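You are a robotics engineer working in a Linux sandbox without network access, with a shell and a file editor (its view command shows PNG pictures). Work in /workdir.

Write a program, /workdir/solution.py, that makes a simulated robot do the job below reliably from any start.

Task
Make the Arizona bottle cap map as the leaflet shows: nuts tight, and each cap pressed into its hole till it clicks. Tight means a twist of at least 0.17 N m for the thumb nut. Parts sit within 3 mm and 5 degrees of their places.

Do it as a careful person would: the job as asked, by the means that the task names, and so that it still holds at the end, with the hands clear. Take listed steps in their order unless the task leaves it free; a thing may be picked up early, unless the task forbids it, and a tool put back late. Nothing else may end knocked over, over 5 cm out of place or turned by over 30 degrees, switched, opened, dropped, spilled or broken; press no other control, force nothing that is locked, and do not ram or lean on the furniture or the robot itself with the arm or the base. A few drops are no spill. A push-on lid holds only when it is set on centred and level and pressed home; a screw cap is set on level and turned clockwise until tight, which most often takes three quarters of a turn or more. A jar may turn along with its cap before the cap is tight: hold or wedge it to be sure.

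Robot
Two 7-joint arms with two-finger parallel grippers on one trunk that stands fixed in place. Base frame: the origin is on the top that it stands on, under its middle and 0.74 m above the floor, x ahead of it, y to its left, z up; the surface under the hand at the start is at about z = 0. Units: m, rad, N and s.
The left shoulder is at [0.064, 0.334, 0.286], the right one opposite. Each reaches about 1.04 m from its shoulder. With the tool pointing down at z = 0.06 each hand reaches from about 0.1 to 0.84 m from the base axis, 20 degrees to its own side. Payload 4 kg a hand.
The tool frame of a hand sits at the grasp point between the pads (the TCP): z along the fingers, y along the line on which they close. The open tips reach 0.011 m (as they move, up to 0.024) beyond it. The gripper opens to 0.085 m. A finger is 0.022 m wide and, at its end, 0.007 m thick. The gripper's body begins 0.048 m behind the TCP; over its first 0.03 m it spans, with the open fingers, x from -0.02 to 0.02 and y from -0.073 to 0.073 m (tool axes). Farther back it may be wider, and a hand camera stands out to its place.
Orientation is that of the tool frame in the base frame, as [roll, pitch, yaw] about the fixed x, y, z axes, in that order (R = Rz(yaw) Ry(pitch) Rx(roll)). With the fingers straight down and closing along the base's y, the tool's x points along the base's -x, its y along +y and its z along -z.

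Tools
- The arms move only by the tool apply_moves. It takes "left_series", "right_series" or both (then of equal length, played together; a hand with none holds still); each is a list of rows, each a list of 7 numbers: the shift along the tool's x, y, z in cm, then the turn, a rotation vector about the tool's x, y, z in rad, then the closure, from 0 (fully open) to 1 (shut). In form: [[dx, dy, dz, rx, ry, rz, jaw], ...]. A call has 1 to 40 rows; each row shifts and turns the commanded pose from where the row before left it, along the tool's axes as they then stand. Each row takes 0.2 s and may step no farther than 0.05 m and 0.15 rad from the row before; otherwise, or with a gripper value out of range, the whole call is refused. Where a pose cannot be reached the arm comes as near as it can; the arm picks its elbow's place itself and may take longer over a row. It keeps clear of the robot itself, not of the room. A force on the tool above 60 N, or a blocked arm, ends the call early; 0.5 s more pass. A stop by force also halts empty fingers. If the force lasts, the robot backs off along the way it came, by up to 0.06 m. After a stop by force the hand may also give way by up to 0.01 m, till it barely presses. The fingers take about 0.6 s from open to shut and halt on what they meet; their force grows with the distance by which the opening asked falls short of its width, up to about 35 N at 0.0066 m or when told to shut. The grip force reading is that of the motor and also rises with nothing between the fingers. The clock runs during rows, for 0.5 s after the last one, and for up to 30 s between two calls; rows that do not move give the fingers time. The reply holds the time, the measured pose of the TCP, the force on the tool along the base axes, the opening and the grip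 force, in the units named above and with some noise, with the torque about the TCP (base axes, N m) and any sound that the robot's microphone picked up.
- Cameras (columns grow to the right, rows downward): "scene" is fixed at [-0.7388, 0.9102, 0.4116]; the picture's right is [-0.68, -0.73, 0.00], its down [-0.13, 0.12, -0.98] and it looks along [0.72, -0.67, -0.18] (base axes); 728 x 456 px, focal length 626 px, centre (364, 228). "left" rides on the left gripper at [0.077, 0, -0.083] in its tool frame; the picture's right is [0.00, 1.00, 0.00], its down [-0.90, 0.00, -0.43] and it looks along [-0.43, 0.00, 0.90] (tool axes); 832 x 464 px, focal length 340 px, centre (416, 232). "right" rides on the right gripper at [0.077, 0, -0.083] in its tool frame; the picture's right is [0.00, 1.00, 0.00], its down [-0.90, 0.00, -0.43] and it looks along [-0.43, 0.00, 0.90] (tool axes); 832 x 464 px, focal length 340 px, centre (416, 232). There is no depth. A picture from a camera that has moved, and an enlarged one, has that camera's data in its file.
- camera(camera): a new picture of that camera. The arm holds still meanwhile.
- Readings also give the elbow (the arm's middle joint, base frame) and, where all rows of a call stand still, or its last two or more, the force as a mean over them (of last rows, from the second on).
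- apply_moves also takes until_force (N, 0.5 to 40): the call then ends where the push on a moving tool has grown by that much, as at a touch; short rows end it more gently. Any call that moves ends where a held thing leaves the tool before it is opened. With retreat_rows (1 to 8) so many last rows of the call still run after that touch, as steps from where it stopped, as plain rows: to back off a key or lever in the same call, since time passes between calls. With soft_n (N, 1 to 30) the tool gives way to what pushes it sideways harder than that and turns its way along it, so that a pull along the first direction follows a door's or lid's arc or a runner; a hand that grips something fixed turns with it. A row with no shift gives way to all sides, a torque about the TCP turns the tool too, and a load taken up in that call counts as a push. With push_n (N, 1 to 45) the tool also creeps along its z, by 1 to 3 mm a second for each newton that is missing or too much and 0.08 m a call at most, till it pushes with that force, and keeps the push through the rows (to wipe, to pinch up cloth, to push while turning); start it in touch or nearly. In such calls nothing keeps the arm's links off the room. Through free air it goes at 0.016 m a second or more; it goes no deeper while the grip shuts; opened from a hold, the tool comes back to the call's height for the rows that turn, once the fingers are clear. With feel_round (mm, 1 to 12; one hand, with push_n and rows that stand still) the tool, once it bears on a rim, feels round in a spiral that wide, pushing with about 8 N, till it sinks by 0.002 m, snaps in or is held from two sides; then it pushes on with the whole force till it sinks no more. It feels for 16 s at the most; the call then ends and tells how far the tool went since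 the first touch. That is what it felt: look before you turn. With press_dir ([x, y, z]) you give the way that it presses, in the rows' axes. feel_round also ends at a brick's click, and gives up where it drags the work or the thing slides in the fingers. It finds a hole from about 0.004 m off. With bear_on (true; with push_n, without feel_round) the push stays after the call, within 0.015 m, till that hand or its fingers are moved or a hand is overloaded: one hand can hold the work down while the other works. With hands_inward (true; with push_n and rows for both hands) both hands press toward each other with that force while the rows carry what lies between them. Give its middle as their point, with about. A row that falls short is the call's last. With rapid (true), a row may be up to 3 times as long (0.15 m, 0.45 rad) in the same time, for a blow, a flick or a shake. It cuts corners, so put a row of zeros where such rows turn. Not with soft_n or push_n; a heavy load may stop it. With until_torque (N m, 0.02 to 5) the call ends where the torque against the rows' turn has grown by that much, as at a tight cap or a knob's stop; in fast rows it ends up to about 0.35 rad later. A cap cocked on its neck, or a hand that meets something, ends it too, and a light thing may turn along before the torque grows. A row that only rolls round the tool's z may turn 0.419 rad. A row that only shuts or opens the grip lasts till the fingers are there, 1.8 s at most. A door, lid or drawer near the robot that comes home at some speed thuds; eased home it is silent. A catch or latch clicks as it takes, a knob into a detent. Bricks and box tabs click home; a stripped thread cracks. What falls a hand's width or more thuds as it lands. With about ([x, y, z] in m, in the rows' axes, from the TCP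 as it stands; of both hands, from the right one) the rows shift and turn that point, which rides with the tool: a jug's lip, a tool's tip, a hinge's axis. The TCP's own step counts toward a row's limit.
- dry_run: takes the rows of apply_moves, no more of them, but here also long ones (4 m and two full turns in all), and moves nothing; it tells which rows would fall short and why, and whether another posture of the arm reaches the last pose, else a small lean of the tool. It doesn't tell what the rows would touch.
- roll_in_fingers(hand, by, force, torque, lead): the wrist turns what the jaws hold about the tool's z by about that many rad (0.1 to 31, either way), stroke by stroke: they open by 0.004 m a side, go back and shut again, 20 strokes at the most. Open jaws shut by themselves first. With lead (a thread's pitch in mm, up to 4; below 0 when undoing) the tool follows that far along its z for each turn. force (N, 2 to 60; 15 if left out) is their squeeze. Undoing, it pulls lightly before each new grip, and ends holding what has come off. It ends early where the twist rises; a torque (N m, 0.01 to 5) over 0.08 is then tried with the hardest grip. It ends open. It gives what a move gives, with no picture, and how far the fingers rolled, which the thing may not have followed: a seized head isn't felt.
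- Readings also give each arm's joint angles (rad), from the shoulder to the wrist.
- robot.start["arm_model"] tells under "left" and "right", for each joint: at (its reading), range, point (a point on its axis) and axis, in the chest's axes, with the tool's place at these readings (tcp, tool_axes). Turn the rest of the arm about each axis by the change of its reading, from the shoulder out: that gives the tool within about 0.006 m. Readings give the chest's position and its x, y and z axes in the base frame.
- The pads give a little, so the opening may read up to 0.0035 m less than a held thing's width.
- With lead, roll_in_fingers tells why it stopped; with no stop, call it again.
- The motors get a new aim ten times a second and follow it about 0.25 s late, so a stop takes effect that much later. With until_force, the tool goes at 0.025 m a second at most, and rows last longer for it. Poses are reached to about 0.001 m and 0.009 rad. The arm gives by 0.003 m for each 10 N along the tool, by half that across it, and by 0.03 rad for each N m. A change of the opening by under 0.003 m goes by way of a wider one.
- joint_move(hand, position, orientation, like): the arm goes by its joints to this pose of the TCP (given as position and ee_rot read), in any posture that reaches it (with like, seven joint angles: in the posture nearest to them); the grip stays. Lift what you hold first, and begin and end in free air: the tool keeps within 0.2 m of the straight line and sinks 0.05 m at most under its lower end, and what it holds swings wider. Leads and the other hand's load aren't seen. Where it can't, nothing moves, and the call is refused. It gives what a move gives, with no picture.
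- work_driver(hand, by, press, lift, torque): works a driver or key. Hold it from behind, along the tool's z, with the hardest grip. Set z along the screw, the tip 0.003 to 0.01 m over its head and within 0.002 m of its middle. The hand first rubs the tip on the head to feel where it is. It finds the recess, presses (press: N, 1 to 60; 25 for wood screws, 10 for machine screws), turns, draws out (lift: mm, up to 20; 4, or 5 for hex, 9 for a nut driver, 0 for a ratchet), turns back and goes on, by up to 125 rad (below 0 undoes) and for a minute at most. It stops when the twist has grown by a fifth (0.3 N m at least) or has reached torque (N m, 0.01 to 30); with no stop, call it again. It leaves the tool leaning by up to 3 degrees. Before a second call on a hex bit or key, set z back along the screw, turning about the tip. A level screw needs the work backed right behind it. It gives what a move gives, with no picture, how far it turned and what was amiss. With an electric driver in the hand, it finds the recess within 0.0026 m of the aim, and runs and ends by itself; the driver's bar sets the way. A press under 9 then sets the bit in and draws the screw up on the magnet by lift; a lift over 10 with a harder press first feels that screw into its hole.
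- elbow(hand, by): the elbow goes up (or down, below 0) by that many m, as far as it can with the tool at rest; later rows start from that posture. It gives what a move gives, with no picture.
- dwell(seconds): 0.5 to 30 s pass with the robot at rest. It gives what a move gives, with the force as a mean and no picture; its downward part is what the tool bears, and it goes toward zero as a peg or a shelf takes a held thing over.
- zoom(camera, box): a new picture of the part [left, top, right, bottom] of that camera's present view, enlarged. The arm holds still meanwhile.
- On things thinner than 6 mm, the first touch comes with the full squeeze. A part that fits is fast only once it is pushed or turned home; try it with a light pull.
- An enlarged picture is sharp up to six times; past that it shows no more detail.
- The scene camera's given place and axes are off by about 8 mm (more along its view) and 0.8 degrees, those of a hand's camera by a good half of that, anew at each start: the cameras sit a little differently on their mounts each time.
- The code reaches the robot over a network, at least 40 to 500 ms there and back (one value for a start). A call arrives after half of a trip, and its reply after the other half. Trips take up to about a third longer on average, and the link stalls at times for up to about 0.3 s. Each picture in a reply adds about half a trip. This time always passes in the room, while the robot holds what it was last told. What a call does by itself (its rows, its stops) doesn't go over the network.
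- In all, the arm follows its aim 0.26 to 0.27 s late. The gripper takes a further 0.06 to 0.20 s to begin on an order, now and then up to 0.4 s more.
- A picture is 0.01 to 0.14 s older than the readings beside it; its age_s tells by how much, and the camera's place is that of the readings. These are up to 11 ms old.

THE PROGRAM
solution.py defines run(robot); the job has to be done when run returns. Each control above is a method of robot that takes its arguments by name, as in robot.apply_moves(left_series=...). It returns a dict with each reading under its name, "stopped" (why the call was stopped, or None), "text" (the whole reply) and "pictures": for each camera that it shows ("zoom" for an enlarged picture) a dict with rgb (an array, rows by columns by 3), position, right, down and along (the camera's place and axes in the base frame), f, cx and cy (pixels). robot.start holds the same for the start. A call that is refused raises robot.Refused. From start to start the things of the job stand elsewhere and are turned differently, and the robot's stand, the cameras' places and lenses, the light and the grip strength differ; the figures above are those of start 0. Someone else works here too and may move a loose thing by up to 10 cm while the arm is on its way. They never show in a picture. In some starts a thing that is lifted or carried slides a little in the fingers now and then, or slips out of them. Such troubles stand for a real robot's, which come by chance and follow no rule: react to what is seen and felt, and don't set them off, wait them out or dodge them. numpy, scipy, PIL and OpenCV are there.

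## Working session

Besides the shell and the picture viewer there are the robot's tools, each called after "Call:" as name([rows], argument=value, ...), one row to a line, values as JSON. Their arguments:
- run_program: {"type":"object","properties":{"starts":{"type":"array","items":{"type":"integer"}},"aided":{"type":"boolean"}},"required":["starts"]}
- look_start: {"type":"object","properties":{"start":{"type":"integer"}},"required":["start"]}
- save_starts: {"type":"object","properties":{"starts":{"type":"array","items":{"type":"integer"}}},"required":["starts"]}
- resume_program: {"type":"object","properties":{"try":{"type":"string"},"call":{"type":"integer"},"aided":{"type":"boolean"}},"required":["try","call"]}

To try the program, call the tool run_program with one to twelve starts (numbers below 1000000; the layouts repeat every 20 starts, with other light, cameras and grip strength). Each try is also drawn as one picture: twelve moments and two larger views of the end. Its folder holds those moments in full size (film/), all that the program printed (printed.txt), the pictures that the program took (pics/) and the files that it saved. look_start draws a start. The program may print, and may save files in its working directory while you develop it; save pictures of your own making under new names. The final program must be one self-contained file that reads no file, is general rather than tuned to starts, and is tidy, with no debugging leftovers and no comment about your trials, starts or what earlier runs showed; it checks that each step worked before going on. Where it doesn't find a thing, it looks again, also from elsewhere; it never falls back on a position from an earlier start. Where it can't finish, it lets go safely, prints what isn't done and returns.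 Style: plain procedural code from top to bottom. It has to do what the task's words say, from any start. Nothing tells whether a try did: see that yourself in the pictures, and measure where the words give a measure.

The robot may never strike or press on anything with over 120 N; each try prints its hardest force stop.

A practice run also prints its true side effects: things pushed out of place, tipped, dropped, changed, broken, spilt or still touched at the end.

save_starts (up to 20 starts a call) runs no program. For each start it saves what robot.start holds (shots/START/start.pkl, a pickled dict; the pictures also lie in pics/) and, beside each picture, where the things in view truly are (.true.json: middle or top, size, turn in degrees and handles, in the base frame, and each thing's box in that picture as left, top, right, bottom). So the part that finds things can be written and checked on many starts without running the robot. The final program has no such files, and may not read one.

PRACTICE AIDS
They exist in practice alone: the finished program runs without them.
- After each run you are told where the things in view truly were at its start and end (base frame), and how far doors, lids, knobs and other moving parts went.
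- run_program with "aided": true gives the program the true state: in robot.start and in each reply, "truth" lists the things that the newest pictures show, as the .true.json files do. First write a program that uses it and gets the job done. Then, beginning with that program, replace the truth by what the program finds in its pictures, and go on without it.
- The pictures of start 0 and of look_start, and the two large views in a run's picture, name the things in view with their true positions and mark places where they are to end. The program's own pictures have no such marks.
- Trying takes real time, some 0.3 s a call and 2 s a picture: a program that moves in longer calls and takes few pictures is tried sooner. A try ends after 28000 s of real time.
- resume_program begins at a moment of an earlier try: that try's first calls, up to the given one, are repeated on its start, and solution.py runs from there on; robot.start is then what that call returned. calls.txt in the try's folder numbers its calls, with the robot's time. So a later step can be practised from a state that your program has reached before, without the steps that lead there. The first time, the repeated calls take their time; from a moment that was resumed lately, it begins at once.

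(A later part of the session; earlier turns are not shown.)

```bash
cd /workdir; wc -l src/*; cat mk.sh; cat src/a_head.py src/b_kin.py src/c_move.py
```

```text
  103 src/a_head.py
  226 src/b_kin.py
  167 src/c_move.py
  136 src/d_cam.py
   98 src/e_edges.py
   89 src/e_fit.py
   64 src/f_calib.py
   44 src/g_room.py
  151 src/h_parts.py
  141 src/i_boards.py
  124 src/j_stock.py
  202 src/k_plan.py
  158 src/l_hold.py
  262 src/m_steps.py
   18 src/y_begin.py
   56 src/z_main.py
 2039 total
#!/bin/bash
cd /workdir; cat src/[a-y]_*.py "${@:-src/z_main.py}" > solution.py; python3 -m py_compile solution.py
"""Assemble the Arizona bottle cap map: spacers, cutout, thumb nuts, then the caps."""
from collections import Counter

import cv2
import numpy as np
from scipy.optimize import least_squares
from scipy.spatial.transform import Rotation

HANDS = ("right", "left")
UP = np.array([0.0, 0.0, 1.0])

# The hand.
FULL_OPEN = 0.085
LENS = np.array([0.077, 0.0, -0.083])
LENS_TILT = 0.445
LENS_AXES = np.array([[0, 1, 0], [-np.cos(LENS_TILT), 0, -np.sin(LENS_TILT)], [-np.sin(LENS_TILT), 0, np.cos(LENS_TILT)]])
WRIST_LENGTH = 0.31
REST = {"right": np.array([-0.1, -0.48, 0.0, 1.42, 0.0, 1.71, 1.57]),
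        "left": np.array([-0.25, -0.6, 0.0, 1.45, 0.0, 1.8, 1.57])}
OVERVIEW = (("left", (0.33, 0.24, 0.43), 200), ("left", (0.40, 0.10, 0.45), -10), ("left", (0.22, -0.10, 0.43), -110),
            ("right", (0.43, -0.24, 0.43), 10), ("right", (0.34, -0.22, 0.43), 170))

# The kit. Places on the map are (east, north) from the middle of the cutout.
SIZE = {"spacer": (0.009, 0.012), "nut": (0.0125, 0.015), "cap": (0.0155, 0.0063)}
RING_RADIUS = 0.0093
RING_EDGES = (0.00875, 0.0099)
PROFILES = {"spacer": ((3.8, -6), (8.5, -6), (9, -5.5), (9, 5.5), (8.5, 6), (3.8, 6)),
            "nut": ((3.5, -7.5), (11.5, -7.5), (12.4, -6.5), (12.4, 6.5), (11.5, 7.5)),
            "cap": ((13, -3.1), (15.5, -3.1), (13.4, 2.3), (12.6, 3.1), (9.9, 3.1), (8.75, 3.1))}
SQUARE = np.array([(-1, -1), (1, -1), (1, 1), (-1, 1)])
PLAQUE_CORNERS = SQUARE * [0.125, 0.140]
PLAQUE_TOP = 0.020
STUD_TOP = 0.047
TRAY_CORNERS = SQUARE * [0.123, 0.150]
TRAY_TOP = 0.010
PEG_TOP = 0.0181
PEG_RADIUS = 0.012
CAP_TOP_ON_PEG = 0.0243
CUTOUT_BOUNDS = SQUARE * [0.101, 0.120]
CUTOUT_THICKNESS = 0.006
CUTOUT_BALANCE = np.array([0.0075, 0.0044])
CUTOUT_TOP_ON_REST = 0.044
MAP_TOP = PLAQUE_TOP + SIZE["spacer"][1] + CUTOUT_THICKNESS
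STUDS = np.array([(-56.1, 101.0), (82.8, 101.0), (21.9, -96.0)]) / 1000
HOLES = np.array([(-13.05, 96.6), (39.8, 96.7), (-40.05, 55.8), (13.4, 55.85), (66.8, 55.85),
                  (-40.0, 8.95), (13.4, 9.0), (66.85, 9.05), (-40.1, -35.9), (13.35, -35.9),
                  (66.85, -35.9), (-24.1, -75.9), (69.0, -86.0)]) / 1000
HOLE_RIMS = ((0.0165, 0.0), (0.0134, -0.0019))
MAP_ON_PLAQUE = np.array([-0.0015, 0.0056])
HOLE_COLOURS = ("yellow", "yellow", "red", "yellow", "red", "red", "white", "red",
                "blue", "blue", "blue", "blue", "blue")
OUTLINE = np.array([(-74.5, 120), (101, 120), (101, -120), (30.2, -120), (-101, -71), (-98.2, -61.2),
                    (-91, -59.7), (-89.1, -52), (-97.1, -47), (-98.1, -33.2), (-91.1, -24), (-88.1, -4.1),
                    (-78.4, 5.1), (-86.9, 13.9), (-95.1, 30.5), (-94.2, 38.7), (-97, 56.9), (-98.9, 81.2),
                    (-86.9, 82.8), (-80.9, 78.4), (-74.5, 86)]) / 1000
LETTERING = ((-0.11, -0.13), (-0.012, -0.114))
SEAT_HEIGHT = {"spacer": 0.026, "nut": 0.0455, "cap": 0.039}
THREAD_PITCH = 0.001
TONES = {"nut": (0.85, 0.2), "white": (0.03, 0.02), "red": (0.2, 1.25), "yellow": (1.9, 0.18), "blue": (-0.6, -0.42)}
AREA = ((0.0, -0.6), (0.7, 0.7))
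LEAFLET_HALF = 0.213
LEAFLET_HEIGHT = 0.265
LEAFLET_LEAN = 0.155
LEAFLET_DEPTH = 0.195

# How the parts are handled.
HOVER = 0.06
SEAT_HOVER = {"spacer": 0.06, "nut": 0.045, "cap": 0.03}
SIDES = np.arange(24) * np.pi / 12
LEANS = np.radians([0, -8, 8, -15, 15, -22, 22, -30, 30, -40, 40, 50, 60])
TIPS_ABOVE_FOOT = {"spacer": 0.0025, "nut": 0.0045}
SKIRT_LEAN = 0.41
SKIRT_SQUEEZE = 0.0238
RIM_SQUEEZE = 0.027
CAP_RELEASE = 0.038
DRAW_REACH = 0.024
RELAY_COST = 3.0
SURE_SCORE = {"spacer": 0.41, "nut": 0.44, "cap": 0.33}
LEAN_RANGE = np.radians([-60, 74])
HOLE_PAIRS = ((5, 6), (6, 7), (3, 6), (6, 9), (2, 3), (3, 4), (8, 9), (9, 10), (2, 5), (5, 8), (4, 7), (7, 10))
NUT_GRIP_HEIGHT = MAP_TOP + 0.0285
NUT_WIDTH = 0.0246
RUNNING_SQUEEZE = 15
TIGHT = 0.18
CUTOUT = ("cutout", 0)
STEPS = ([("spacer", place) for place in range(3)] + [CUTOUT] + [("nut", place) for place in range(3)]
         + [(name, place) for place, name in enumerate(HOLE_COLOURS)])

world = {}


class Trouble(Exception):
    """A step went wrong, and may be tried again."""


class Refusal(Trouble):
    """The robot would not carry out a call."""


class Missing(Trouble):
    """A part is nowhere to be found."""


# ---------------------------------------------------------------- geometry

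def unit(v):
    return v / np.maximum(np.linalg.norm(v, axis=-1, keepdims=True), 1e-12)


def wrap(angle):
    return (angle + np.pi) % (2 * np.pi) - np.pi


def heading(angle):
    angle = np.asarray(angle, float)
    return np.stack([np.cos(angle), np.sin(angle), np.zeros_like(angle)], -1)


def turned(points, angle):
    c, s = np.cos(angle), np.sin(angle)
    return np.asarray(points) @ np.array([[c, s], [-s, c]])


def placed(pose, points, z=None):
    """Points of a flat thing with pose (x, y, yaw), in the base frame."""
    flat = turned(points, pose[2]) + pose[:2]
    return flat if z is None else np.concatenate([flat, np.full(flat.shape[:-1] + (1,), z)], -1)


def tool_axes(side, lean=0.0):
    """Fingers down with the camera toward azimuth side, leaned about the closing line."""
    side, lean = np.broadcast_arrays(np.asarray(side, float), np.asarray(lean, float))
    out = heading(side)
    c, s = np.cos(lean)[..., None], np.sin(lean)[..., None]
    return np.stack([c * out + s * UP, heading(side - np.pi / 2), s * out - c * UP], -1)


def side_of(tool):
    return np.arctan2(tool[1, 0], tool[0, 0])


def lean_of(tool):
    return np.arcsin(tool[..., 2, 0])


def tip_reach(opening):
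    """How far the finger tips stand beyond the TCP."""
    return float(np.interp(opening, [0, 0.017, 0.026, 0.034, 0.051, 0.068, 0.085],
                           [0.0241, 0.0243, 0.0239, 0.0232, 0.0208, 0.0168, 0.0108]))


# ---------------------------------------------------------------- arm model

def forward(hand, joints):
    """Joint points, joint axes, TCP and tool axes for an array of postures."""
    model = world["robot"].start["arm_model"][hand]
    joints = np.atleast_2d(joints)
    turn = np.tile(np.eye(3), (len(joints), 1, 1))
    shift = np.tile(np.array(world["robot"].start["chest position"], float), (len(joints), 1))
    points, axes = [], []
    for i in range(7):
        point, axis = np.array(model["point"][i]), unit(np.array(model["axis"][i]))
        points.append(turn @ point + shift)
        axes.append(turn @ axis)
        step = Rotation.from_rotvec(np.outer(joints[:, i] - model["at"][i], axis)).as_matrix()
        turn = turn @ step
        shift = points[-1] - turn @ point
    tool = Rotation.from_matrix(np.array(model["tool_axes"]).T).as_matrix()
    return np.stack(points, 1), np.stack(axes, 1), turn @ np.array(model["tcp"]) + shift, turn @ tool


def postures(hand, tcp, tool, swing):
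    """Elbow-up postures for tool poses, with the third joint at swing, and how well each suits the arm."""
    points, axes, _, _ = forward(hand, np.zeros(7))
    reach = tcp - WRIST_LENGTH * tool[:, :, 2] - points[0, 1]
    ahead = np.cross(axes[0, 1], UP)
    joints = np.tile([0.0, 0.5, 0.0, 1.7, 0.0, 0.9, 0.0], (len(tcp), 1))
    joints[:, 0] = np.sign(axes[0, 0, 2]) * wrap(np.arctan2(reach[:, 1], reach[:, 0]) - np.arctan2(ahead[1], ahead[0]))
    joints[:, 2] = swing
    _, axes, _, now = forward(hand, joints)
    roll = np.arctan2((tool[:, :, 0] * now[:, :, 1]).sum(1), (tool[:, :, 0] * now[:, :, 0]).sum(1))
    joints[:, 6] = roll * np.sign((axes[:, 6] * now[:, :, 2]).sum(1))
    free = [0, 1, 3, 4, 5, 6]
    for _ in range(22):
        points, axes, at, now = forward(hand, joints)
        error = np.hstack([tcp - at, 0.25 * Rotation.from_matrix(tool @ now.transpose(0, 2, 1)).as_rotvec()])
        slope = np.concatenate([np.cross(axes, at[:, None] - points), 0.25 * axes], 2)[:, free]
        step = np.linalg.solve(slope @ slope.transpose(0, 2, 1) + 1e-4 * np.eye(6), slope @ error[..., None])[..., 0]
        joints[:, free] += step / np.maximum(1, np.abs(step).max(1, keepdims=True) / 0.4)
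    joints = wrap(joints)
    limits = np.array(world["robot"].start["arm_model"][hand]["range"])
    spare = np.minimum(joints - limits[:, 0], limits[:, 1] - joints) - [0.1, 0.1, 0.1, 0.05, 0.15, 0.08, 0.15]
    good = (np.linalg.norm(error, axis=1) < 0.001) & (spare.min(1) > 0) & (joints[:, 3] > 0.35)
    awkward = (np.maximum(0, 0.25 - spare).sum(1) * 2 + 2 * np.maximum(0, 0.5 - np.abs(joints[:, 5]))
               + np.maximum(0, 0.8 - joints[:, 3]) + 0.4 * np.abs(joints[:, 2]) + 0.15 * np.abs(joints[:, 4]))
    return joints, np.where(good, awkward, np.inf)


def hand_balls(opening):
    """Balls (x, y, z, radius) in the tool frame that cover the hand above its finger pads."""
    balls = [(0, 0, z, 0.040) for z in (-0.115, -0.15, -0.19, -0.23)]
    balls += [(0, 0, -0.07, 0.028), (-0.036, 0, -0.092, 0.024), (-0.036, 0, -0.112, 0.024),
              (0.082, 0, -0.100, 0.022), (0.05, 0, -0.118, 0.012)]
    balls += [(0.058, y, -0.152, 0.024) for y in (-0.028, 0, 0.028)]
    knuckle = tip_reach(opening) - 0.048
    for sign in (-1, 1):
        balls += [(0, sign * (opening / 2 + 0.014), knuckle, 0.019),
                  (0, sign * (0.034 + opening / 4), knuckle - 0.024, 0.020),
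                  (0, sign * (0.046 + opening / 8), knuckle - 0.048, 0.020)]
    return np.array(balls, float)


def finger_balls(opening):
    """Balls in the tool frame that cover the two fingers."""
    tip = tip_reach(opening)
    rows = [(0.0035, 0.0035, 0.0036), (0.006, 0.013, 0.006), (0.007, 0.026, 0.008)]
    return np.array([(x * (0.011 - radius), sign * (opening / 2 + out), tip - back, radius)
                     for sign in (-1, 1) for out, back, radius in rows for x in (-1, 0, 1)])


def carried(balls, tcp, tool):
    """Centres of tool-frame balls for an array of tool poses."""
    return tcp[:, None] + balls[:, :3] @ tool.transpose(0, 2, 1)


def arm_balls(hand, joints):
    """Centres and radii of balls over the links from the upper arm to the wrist, with the tool pose."""
    points, _, tcp, tool = forward(hand, joints)
    shoulder, elbow, wrist = points[:, 1], points[:, 3], points[:, 5]
    centres = [shoulder + t * (elbow - shoulder) for t in (0.2, 0.4, 0.6, 0.8, 1)]
    centres += [elbow + t * (wrist - elbow) for t in (0.25, 0.5, 0.75, 1)] + [wrist + 0.045 * tool[:, :, 2]]
    radii = [0.062, 0.056, 0.056, 0.062, 0.072, 0.06, 0.05, 0.05, 0.058, 0.05]
    return np.stack(centres, 1), np.array(radii), tcp, tool


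# ---------------------------------------------------------------- clearance

def from_segment(points, a, b):
    a, b = np.array(a, float), np.array(b, float)
    t = np.clip((points - a) @ (b - a) / ((b - a) @ (b - a)), 0, 1)
    return np.linalg.norm(points - a - t[..., None] * (b - a), axis=-1)


def outside(*gaps):
    gaps = np.stack(np.broadcast_arrays(*gaps))
    return np.linalg.norm(np.maximum(gaps, 0), axis=0) + np.minimum(gaps.max(0), 0)


def from_outline(points, corners):
    """Distance of flat points from a polygon, below zero inside it."""
    gaps, inside = np.inf, False
    for (x, y), (dx, dy) in zip(corners, np.roll(corners, -1, 0) - corners):
        u, v = points[..., 0] - x, points[..., 1] - y
        t = np.clip((u * dx + v * dy) / (dx * dx + dy * dy), 0, 1)
        gaps = np.minimum(gaps, (u - t * dx) ** 2 + (v - t * dy) ** 2)
        inside = inside ^ (((v > 0) != (v > dy)) & ((u * dy < v * dx) == (dy > 0)))
    return np.where(inside, -1, 1) * np.sqrt(gaps)


def from_block(points, pose, corners, top):
    return outside(from_outline(turned(points[..., :2] - pose[:2], -pose[2]), corners), points[..., 2] - top)


def from_post(points, at, radius, top):
    return outside(np.linalg.norm(points[..., :2] - at[:2], axis=-1) - radius, points[..., 2] - top)


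def from_room(points):
    """Distance from the walls with their shelf and window, the leaflet and the robot's mast."""
    x, y, z = points[..., 0], points[..., 1], points[..., 2]
    back, side = world["back wall"] - x, y - world["side wall"]
    foot, half = world["leaflet"]
    local = turned(points[..., :2] - foot[:2], -foot[2])
    face = (z * LEAFLET_LEAN - local[..., 0] * LEAFLET_HEIGHT) / np.hypot(LEAFLET_LEAN, LEAFLET_HEIGHT)
    wedge = np.maximum.reduce([face, z - LEAFLET_HEIGHT, local[..., 0] - LEAFLET_DEPTH])
    return np.minimum.reduce([
        back, side, outside(back - 0.225, 0.79 - z), outside(side - 0.069, x - world["sill end"], 0.48 - z, z - 0.6),
        outside(side - 0.025, x - world["sill end"], 0.48 - z),
        outside(wedge, np.abs(local[..., 1]) - half),
        from_segment(points, (-0.012, 0, 0.1), (-0.19, 0, 0.8)) - 0.024,
        outside(np.abs(x + 0.025) - 0.1, np.abs(y) - 0.035, z - 0.125),
        from_post(points, np.zeros(2), 0.05, 0.08)])


def from_kit(points, but=None):
    """Distance from the table and what lies on it, leaving out one part."""
    gaps = [points[..., 2]]
    gaps += [from_block(points, *block) for block in world["blocks"].values()]
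    gaps += [from_post(points, *post) for posts in world["posts"].values() for post in posts]
    for part in world["loose"]:
        if part is not but:
            radius, height = SIZE[part["kind"]]
            lying = np.sqrt(max(0, 1 - part["axis"][2] ** 2))
            top = part["centre"][2] + radius * lying + height / 2 * abs(part["axis"][2])
            gaps.append(from_post(points, part["centre"], radius + 0.003 * lying, top))
    return np.minimum.reduce(gaps)


def clearance(hand, joints, opening, other_joints):
    """For each posture, the least gap between the arm, fingers aside, and everything else."""
    links, link_radii, tcp, tool = arm_balls(hand, joints)
    balls = hand_balls(opening)
    centres = np.concatenate([links, carried(balls, tcp, tool)], 1)
    radii = np.concatenate([link_radii, balls[:, 3]])
    gaps = from_room(centres)
    gaps[:, len(link_radii):] = np.minimum(gaps[:, len(link_radii):], from_kit(centres[:, len(link_radii):]) + 0.006)
    theirs, their_radii, their_tcp, their_tool = arm_balls(other_hand(hand), other_joints)
    their_hand = their_tcp[0] - np.outer([0.0, 0.08, 0.15, 0.22], their_tool[0, :, 2])
    for centre, radius in zip([*theirs[0], *their_hand], [*their_radii, 0.06, 0.1, 0.085, 0.045]):
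        gaps = np.minimum(gaps, np.linalg.norm(centres - centre, axis=-1) - radius - 0.01)
    for name in HANDS:
        base = world["bases"][name]
        column = np.minimum(from_post(centres, base, 0.05, 0.28),
                            np.linalg.norm(centres - [*base, 0.285], axis=-1) - 0.075)
        first = 7 if name == hand else 0
        gaps[:, first:] = np.minimum(gaps, column)[:, first:]
    gaps = (gaps - radii).min(1)
    for posture in world["blocked"][hand]:
        theirs, _, their_tcp, _ = arm_balls(hand, posture)
        apart = np.maximum(np.linalg.norm(links - theirs, axis=-1).max(1), np.linalg.norm(tcp - their_tcp, axis=-1))
        gaps = np.minimum(gaps, 0.3 * apart - 0.01)
    return gaps


def finger_clearance(tcp, tool, balls, but=None):
    centres = carried(balls, tcp, tool)
    return (np.minimum(from_room(centres), from_kit(centres, but)) - balls[:, 3]).min(1)


# ---------------------------------------------------------------- moving

def other_hand(hand):
    return HANDS[1 - HANDS.index(hand)]


def reading(hand, name):
    return world["reply"][hand + "_" + name]


def joints_of(hand):
    return np.array(reading(hand, "joint angles"), float)


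def pose_of(hand):
    return np.array(reading(hand, "position")), Rotation.from_euler("xyz", reading(hand, "ee_rot")).as_matrix()


def is_empty(hand):
    return reading(hand, "gripper_width") < world["asked opening"][hand] + 0.0012


def call(control, **arguments):
    """Use a control that moves, keep its readings, and notice a click or a part that slips out."""
    try:
        reply = world["reply"] = getattr(world["robot"], control)(**arguments)
    except world["robot"].Refused as refusal:
        raise Refusal(f"{control} was refused: {refusal}") from None
    world["clicked"] |= "snap" in reply["text"]
    held = world["held"]
    if held and (is_empty(held["hand"]) or "left the tool" in (reply["stopped"] or "")):
        world["held"] = None
        world["lost at"].append(pose_of(held["hand"])[0])
        raise Trouble(f"the {held['name']} slipped out of the {held['hand']} hand")
    return reply


def play(hand, steps, **options):
    """Run rows of (shift in m, turn in rad), both in the tool's axes, at the present grip."""
    closure = float(np.clip(1 - world["asked opening"][hand] / FULL_OPEN, 0, 1))
    rows = [[*(100 * float(v) for v in step[:3]), *(float(v) for v in step[3:]), closure] for step in steps]
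    return call("apply_moves", **{hand + "_series": rows}, **options)


def set_jaws(hand, opening):
    world["asked opening"][hand] = opening
    return play(hand, np.zeros((1, 6)))


def slide(hand, tcp, tool=None, step=0.03, **options):
    """Move the tool along a straight line."""
    at, axes = pose_of(hand)
    turn = np.zeros(3) if tool is None else Rotation.from_matrix(axes.T @ tool).as_rotvec()
    count = int(np.clip(np.ceil(max(np.linalg.norm(tcp - at) / step, np.linalg.norm(turn) / 0.12)), 1, 40))
    steps = []
    for _ in range(count):
        steps.append([*(axes.T @ (tcp - at) / count), *(turn / count)])
        axes = axes @ Rotation.from_rotvec(turn / count).as_matrix()
    return play(hand, steps, **options)


def lift(hand, height, step=0.02):
    return slide(hand, pose_of(hand)[0] + height * UP, step=step)


def settle(hand, tcp, tool):
    """Slide to a pose, and correct what the arm leaves over."""
    for share in (1, 0.6, *[0.5] * 7):
        at, axes = pose_of(hand)
        turn = Rotation.from_matrix(axes.T @ tool).as_rotvec()
        if np.linalg.norm((at - tcp)[:2]) < 0.00055 and abs(at[2] - tcp[2]) < 0.0007 and np.linalg.norm(turn) < 0.009:
            return
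        if slide(hand, at + share * (tcp - at), axes @ Rotation.from_rotvec(share * turn).as_matrix())["stopped"]:
            raise Trouble(f"the {hand} hand met something")


def way_is_free(hand, start, goal, margin):
    """Whether the joints can go straight from one posture to the other."""
    t = np.linspace(0, 1, 8 + int(16 * np.abs(goal - start).max()))[:, None]
    joints = start + t * (goal - start)
    _, _, tcp, tool = forward(hand, joints)
    opening = reading(hand, "gripper_width")
    load = world["held"]["balls"] if world["held"] and world["held"]["hand"] == hand else []
    gaps = np.minimum(clearance(hand, joints, opening, joints_of(other_hand(hand))),
                      finger_clearance(tcp, tool, np.vstack([finger_balls(opening), *load])))
    wanted = np.interp(t[:, 0], [0, 0.3, 0.7, 1], [min(gaps[0], margin), margin, margin, min(gaps[-1], margin)]) - 0.004
    stray = from_segment(tcp, tcp[0], tcp[-1] + 1e-6).max()
    return (gaps >= wanted).all() and stray < 0.17 and tcp[:, 2].min() > min(tcp[0, 2], tcp[-1, 2]) - 0.035


def detours(hand, start, goal, spread):
    """Free postures around the straight way between two others, the nearest first."""
    random = world["random"]
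    vias = start + np.clip(random.uniform(-0.3, 1.3, (300, 1)), 0, 1) * (goal - start)
    change = spread * random.uniform([-0.7, -0.7, -0.2, -0.7, 0, 0, 0], [0.7, 0.15, 0.2, 0.5, 0, 0, 0], (300, 7))
    change[:, 5] = -change[:, 1] - change[:, 3]
    vias += change * random.uniform(0.1, 1, (300, 1))
    vias[::2, 6] = random.choice([start[6], goal[6]], 150)
    limits = np.array(world["robot"].start["arm_model"][hand]["range"])
    vias = vias[((vias > limits[:, 0] + 0.05) & (vias < limits[:, 1] - 0.05)).all(1) & (vias[:, 3] > 0.35)]
    vias = vias[clearance(hand, vias, reading(hand, "gripper_width"), joints_of(other_hand(hand))) > 0.02]
    return vias[np.argsort(np.linalg.norm(vias - start, axis=1) + np.linalg.norm(vias - goal, axis=1))]


def route(hand, goal):
    """Postures that lead to the goal, by way of one or two others where the straight way is not free."""
    start = joints_of(hand)
    for margin, spread in ((0.018, 1), (0.009, 1.4)):
        if way_is_free(hand, start, goal, margin):
            return [goal]
        firsts, lasts = [], []
        for via in detours(hand, start, goal, spread):
            first, last = way_is_free(hand, start, via, margin), way_is_free(hand, via, goal, margin)
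            if first and last:
                return [via, goal]
            firsts += [via] * int(first)
            lasts += [via] * int(last)
        for first in firsts[::max(1, len(firsts) // 15)]:
            for last in lasts[::max(1, len(lasts) // 15)]:
                if way_is_free(hand, first, last, margin):
                    return [first, last, goal]
    raise Trouble(f"no free way for the {hand} arm")


def move_joints(hand, posture):
    """Go straight to a posture by the joints, and tell why the arm did not get there, if it did not."""
    _, _, tcp, tool = forward(hand, posture)
    reply = call("joint_move", hand=hand, position=tcp[0].tolist(), like=posture.tolist(),
                 orientation=Rotation.from_matrix(tool[0]).as_euler("xyz").tolist())
    return reply["stopped"] or ("it fell short" if np.linalg.norm(pose_of(hand)[0] - tcp[0]) > 0.02 else "")


def swing(hand, posture, splits=3):
    """Go to a posture; where the robot refuses, by way of the one halfway. A blocked arm goes back, and shuns that spot."""
    start = joints_of(hand)
    try:
        why = move_joints(hand, posture)
    except Refusal:
        if not splits:
            raise
        swing(hand, (start + posture) / 2, splits - 1)
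        return swing(hand, posture, splits - 1)
    if "left the tool" in why:
        why = move_joints(hand, posture)
    if why:
        world["blocked"][hand].append(joints_of(hand))
        move_joints(hand, start)
        raise Trouble(f"the {hand} arm was stopped on its way: {why}")


def travel(hand, goal):
    """Go to a posture, clear of everything known."""
    for posture in route(hand, goal):
        swing(hand, posture)


def at_rest(hand):
    return np.abs(joints_of(hand) - REST[hand])[:6].max() < 0.1


def make_room(hand):
    """Take the other arm out of the way of this one."""
    other = other_hand(hand)
    if not at_rest(other):
        travel(other, np.append(REST[other][:6], joints_of(other)[6]))
```

```bash
cd /workdir; cat sim.py
```

```text
# kinematic stand-in for the robot
from data import *
from scipy.spatial.transform import Rotation as Rot
class Sim:
    class Refused(Exception): pass
    def __init__(s,g,start): s.g=g;s.start=start;s.r=dict(start,stopped=None,text='');s.path=[]
    def put(s,h,j):
        _,_,p,T=s.g['forward'](h,j);s.r=dict(s.r);s.r[h+'_joint angles']=j;s.r[h+'_position']=p[0];s.r[h+'_ee_rot']=Rot.from_matrix(T[0]).as_euler('xyz')
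        s.path.append((h,j,np.array(s.r[s.g['other_hand'](h)+'_joint angles'])))
    def joint_move(s,hand,like,**k):
        a=np.array(s.r[hand+'_joint angles'])
        for t in np.linspace(0,1,15): s.put(hand,a+t*(np.array(like)-a))
        return s.r
    def apply_moves(s,**k):
        h='left' if 'left_series' in k else 'right';j=np.array(s.r[h+'_joint angles'],float);_,_,p,T=s.g['forward'](h,j);p=p[0];T=T[0]
        for row in k[h+'_series']:
            p=p+T@np.array(row[:3])/100;T=T@Rot.from_rotvec(row[3:6]).as_matrix()
            for _ in range(4):
                P,A,at_,now=s.g['forward'](h,j);e=np.hstack([p-at_[0],.25*Rot.from_matrix(T@now[0].T).as_rotvec()])
                J=np.hstack([np.cross(A[0],at_[0]-P[0]),.25*A[0]]).T;j=j+J.T@np.linalg.solve(J@J.T+1e-5*np.eye(6),e)
            s.put(h,j);s.r[h+'_gripper_width']=.085*(1-row[6])
        return s.r
if __name__=='__main__':
    g=load_src();W=g['world'];g['snap']=lambda *a:None;S=pickle.load(open('scenes.pkl','rb'))
    for s in range(20):
        r=Sim(g,pickle.load(open(f'shots/{s}/start.pkl','rb')));g['begin'](r)
        try: g['rise']();g['overview']();g['make_room']('left');msg=''
        except g['Trouble'] as t: msg=t
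        for k in ('leaflet','side wall','back wall'): W[k]=S[s][k]
        W['sill end']=W['back wall']-.58
        c=[g['clearance'](h,j,.085,o)[0] for h,j,o in r.path];i=np.argmin(c)
        print(s,msg,len(c),'%.3f'%c[i],r.path[i][0],r.path[i][1].round(2),i)
```

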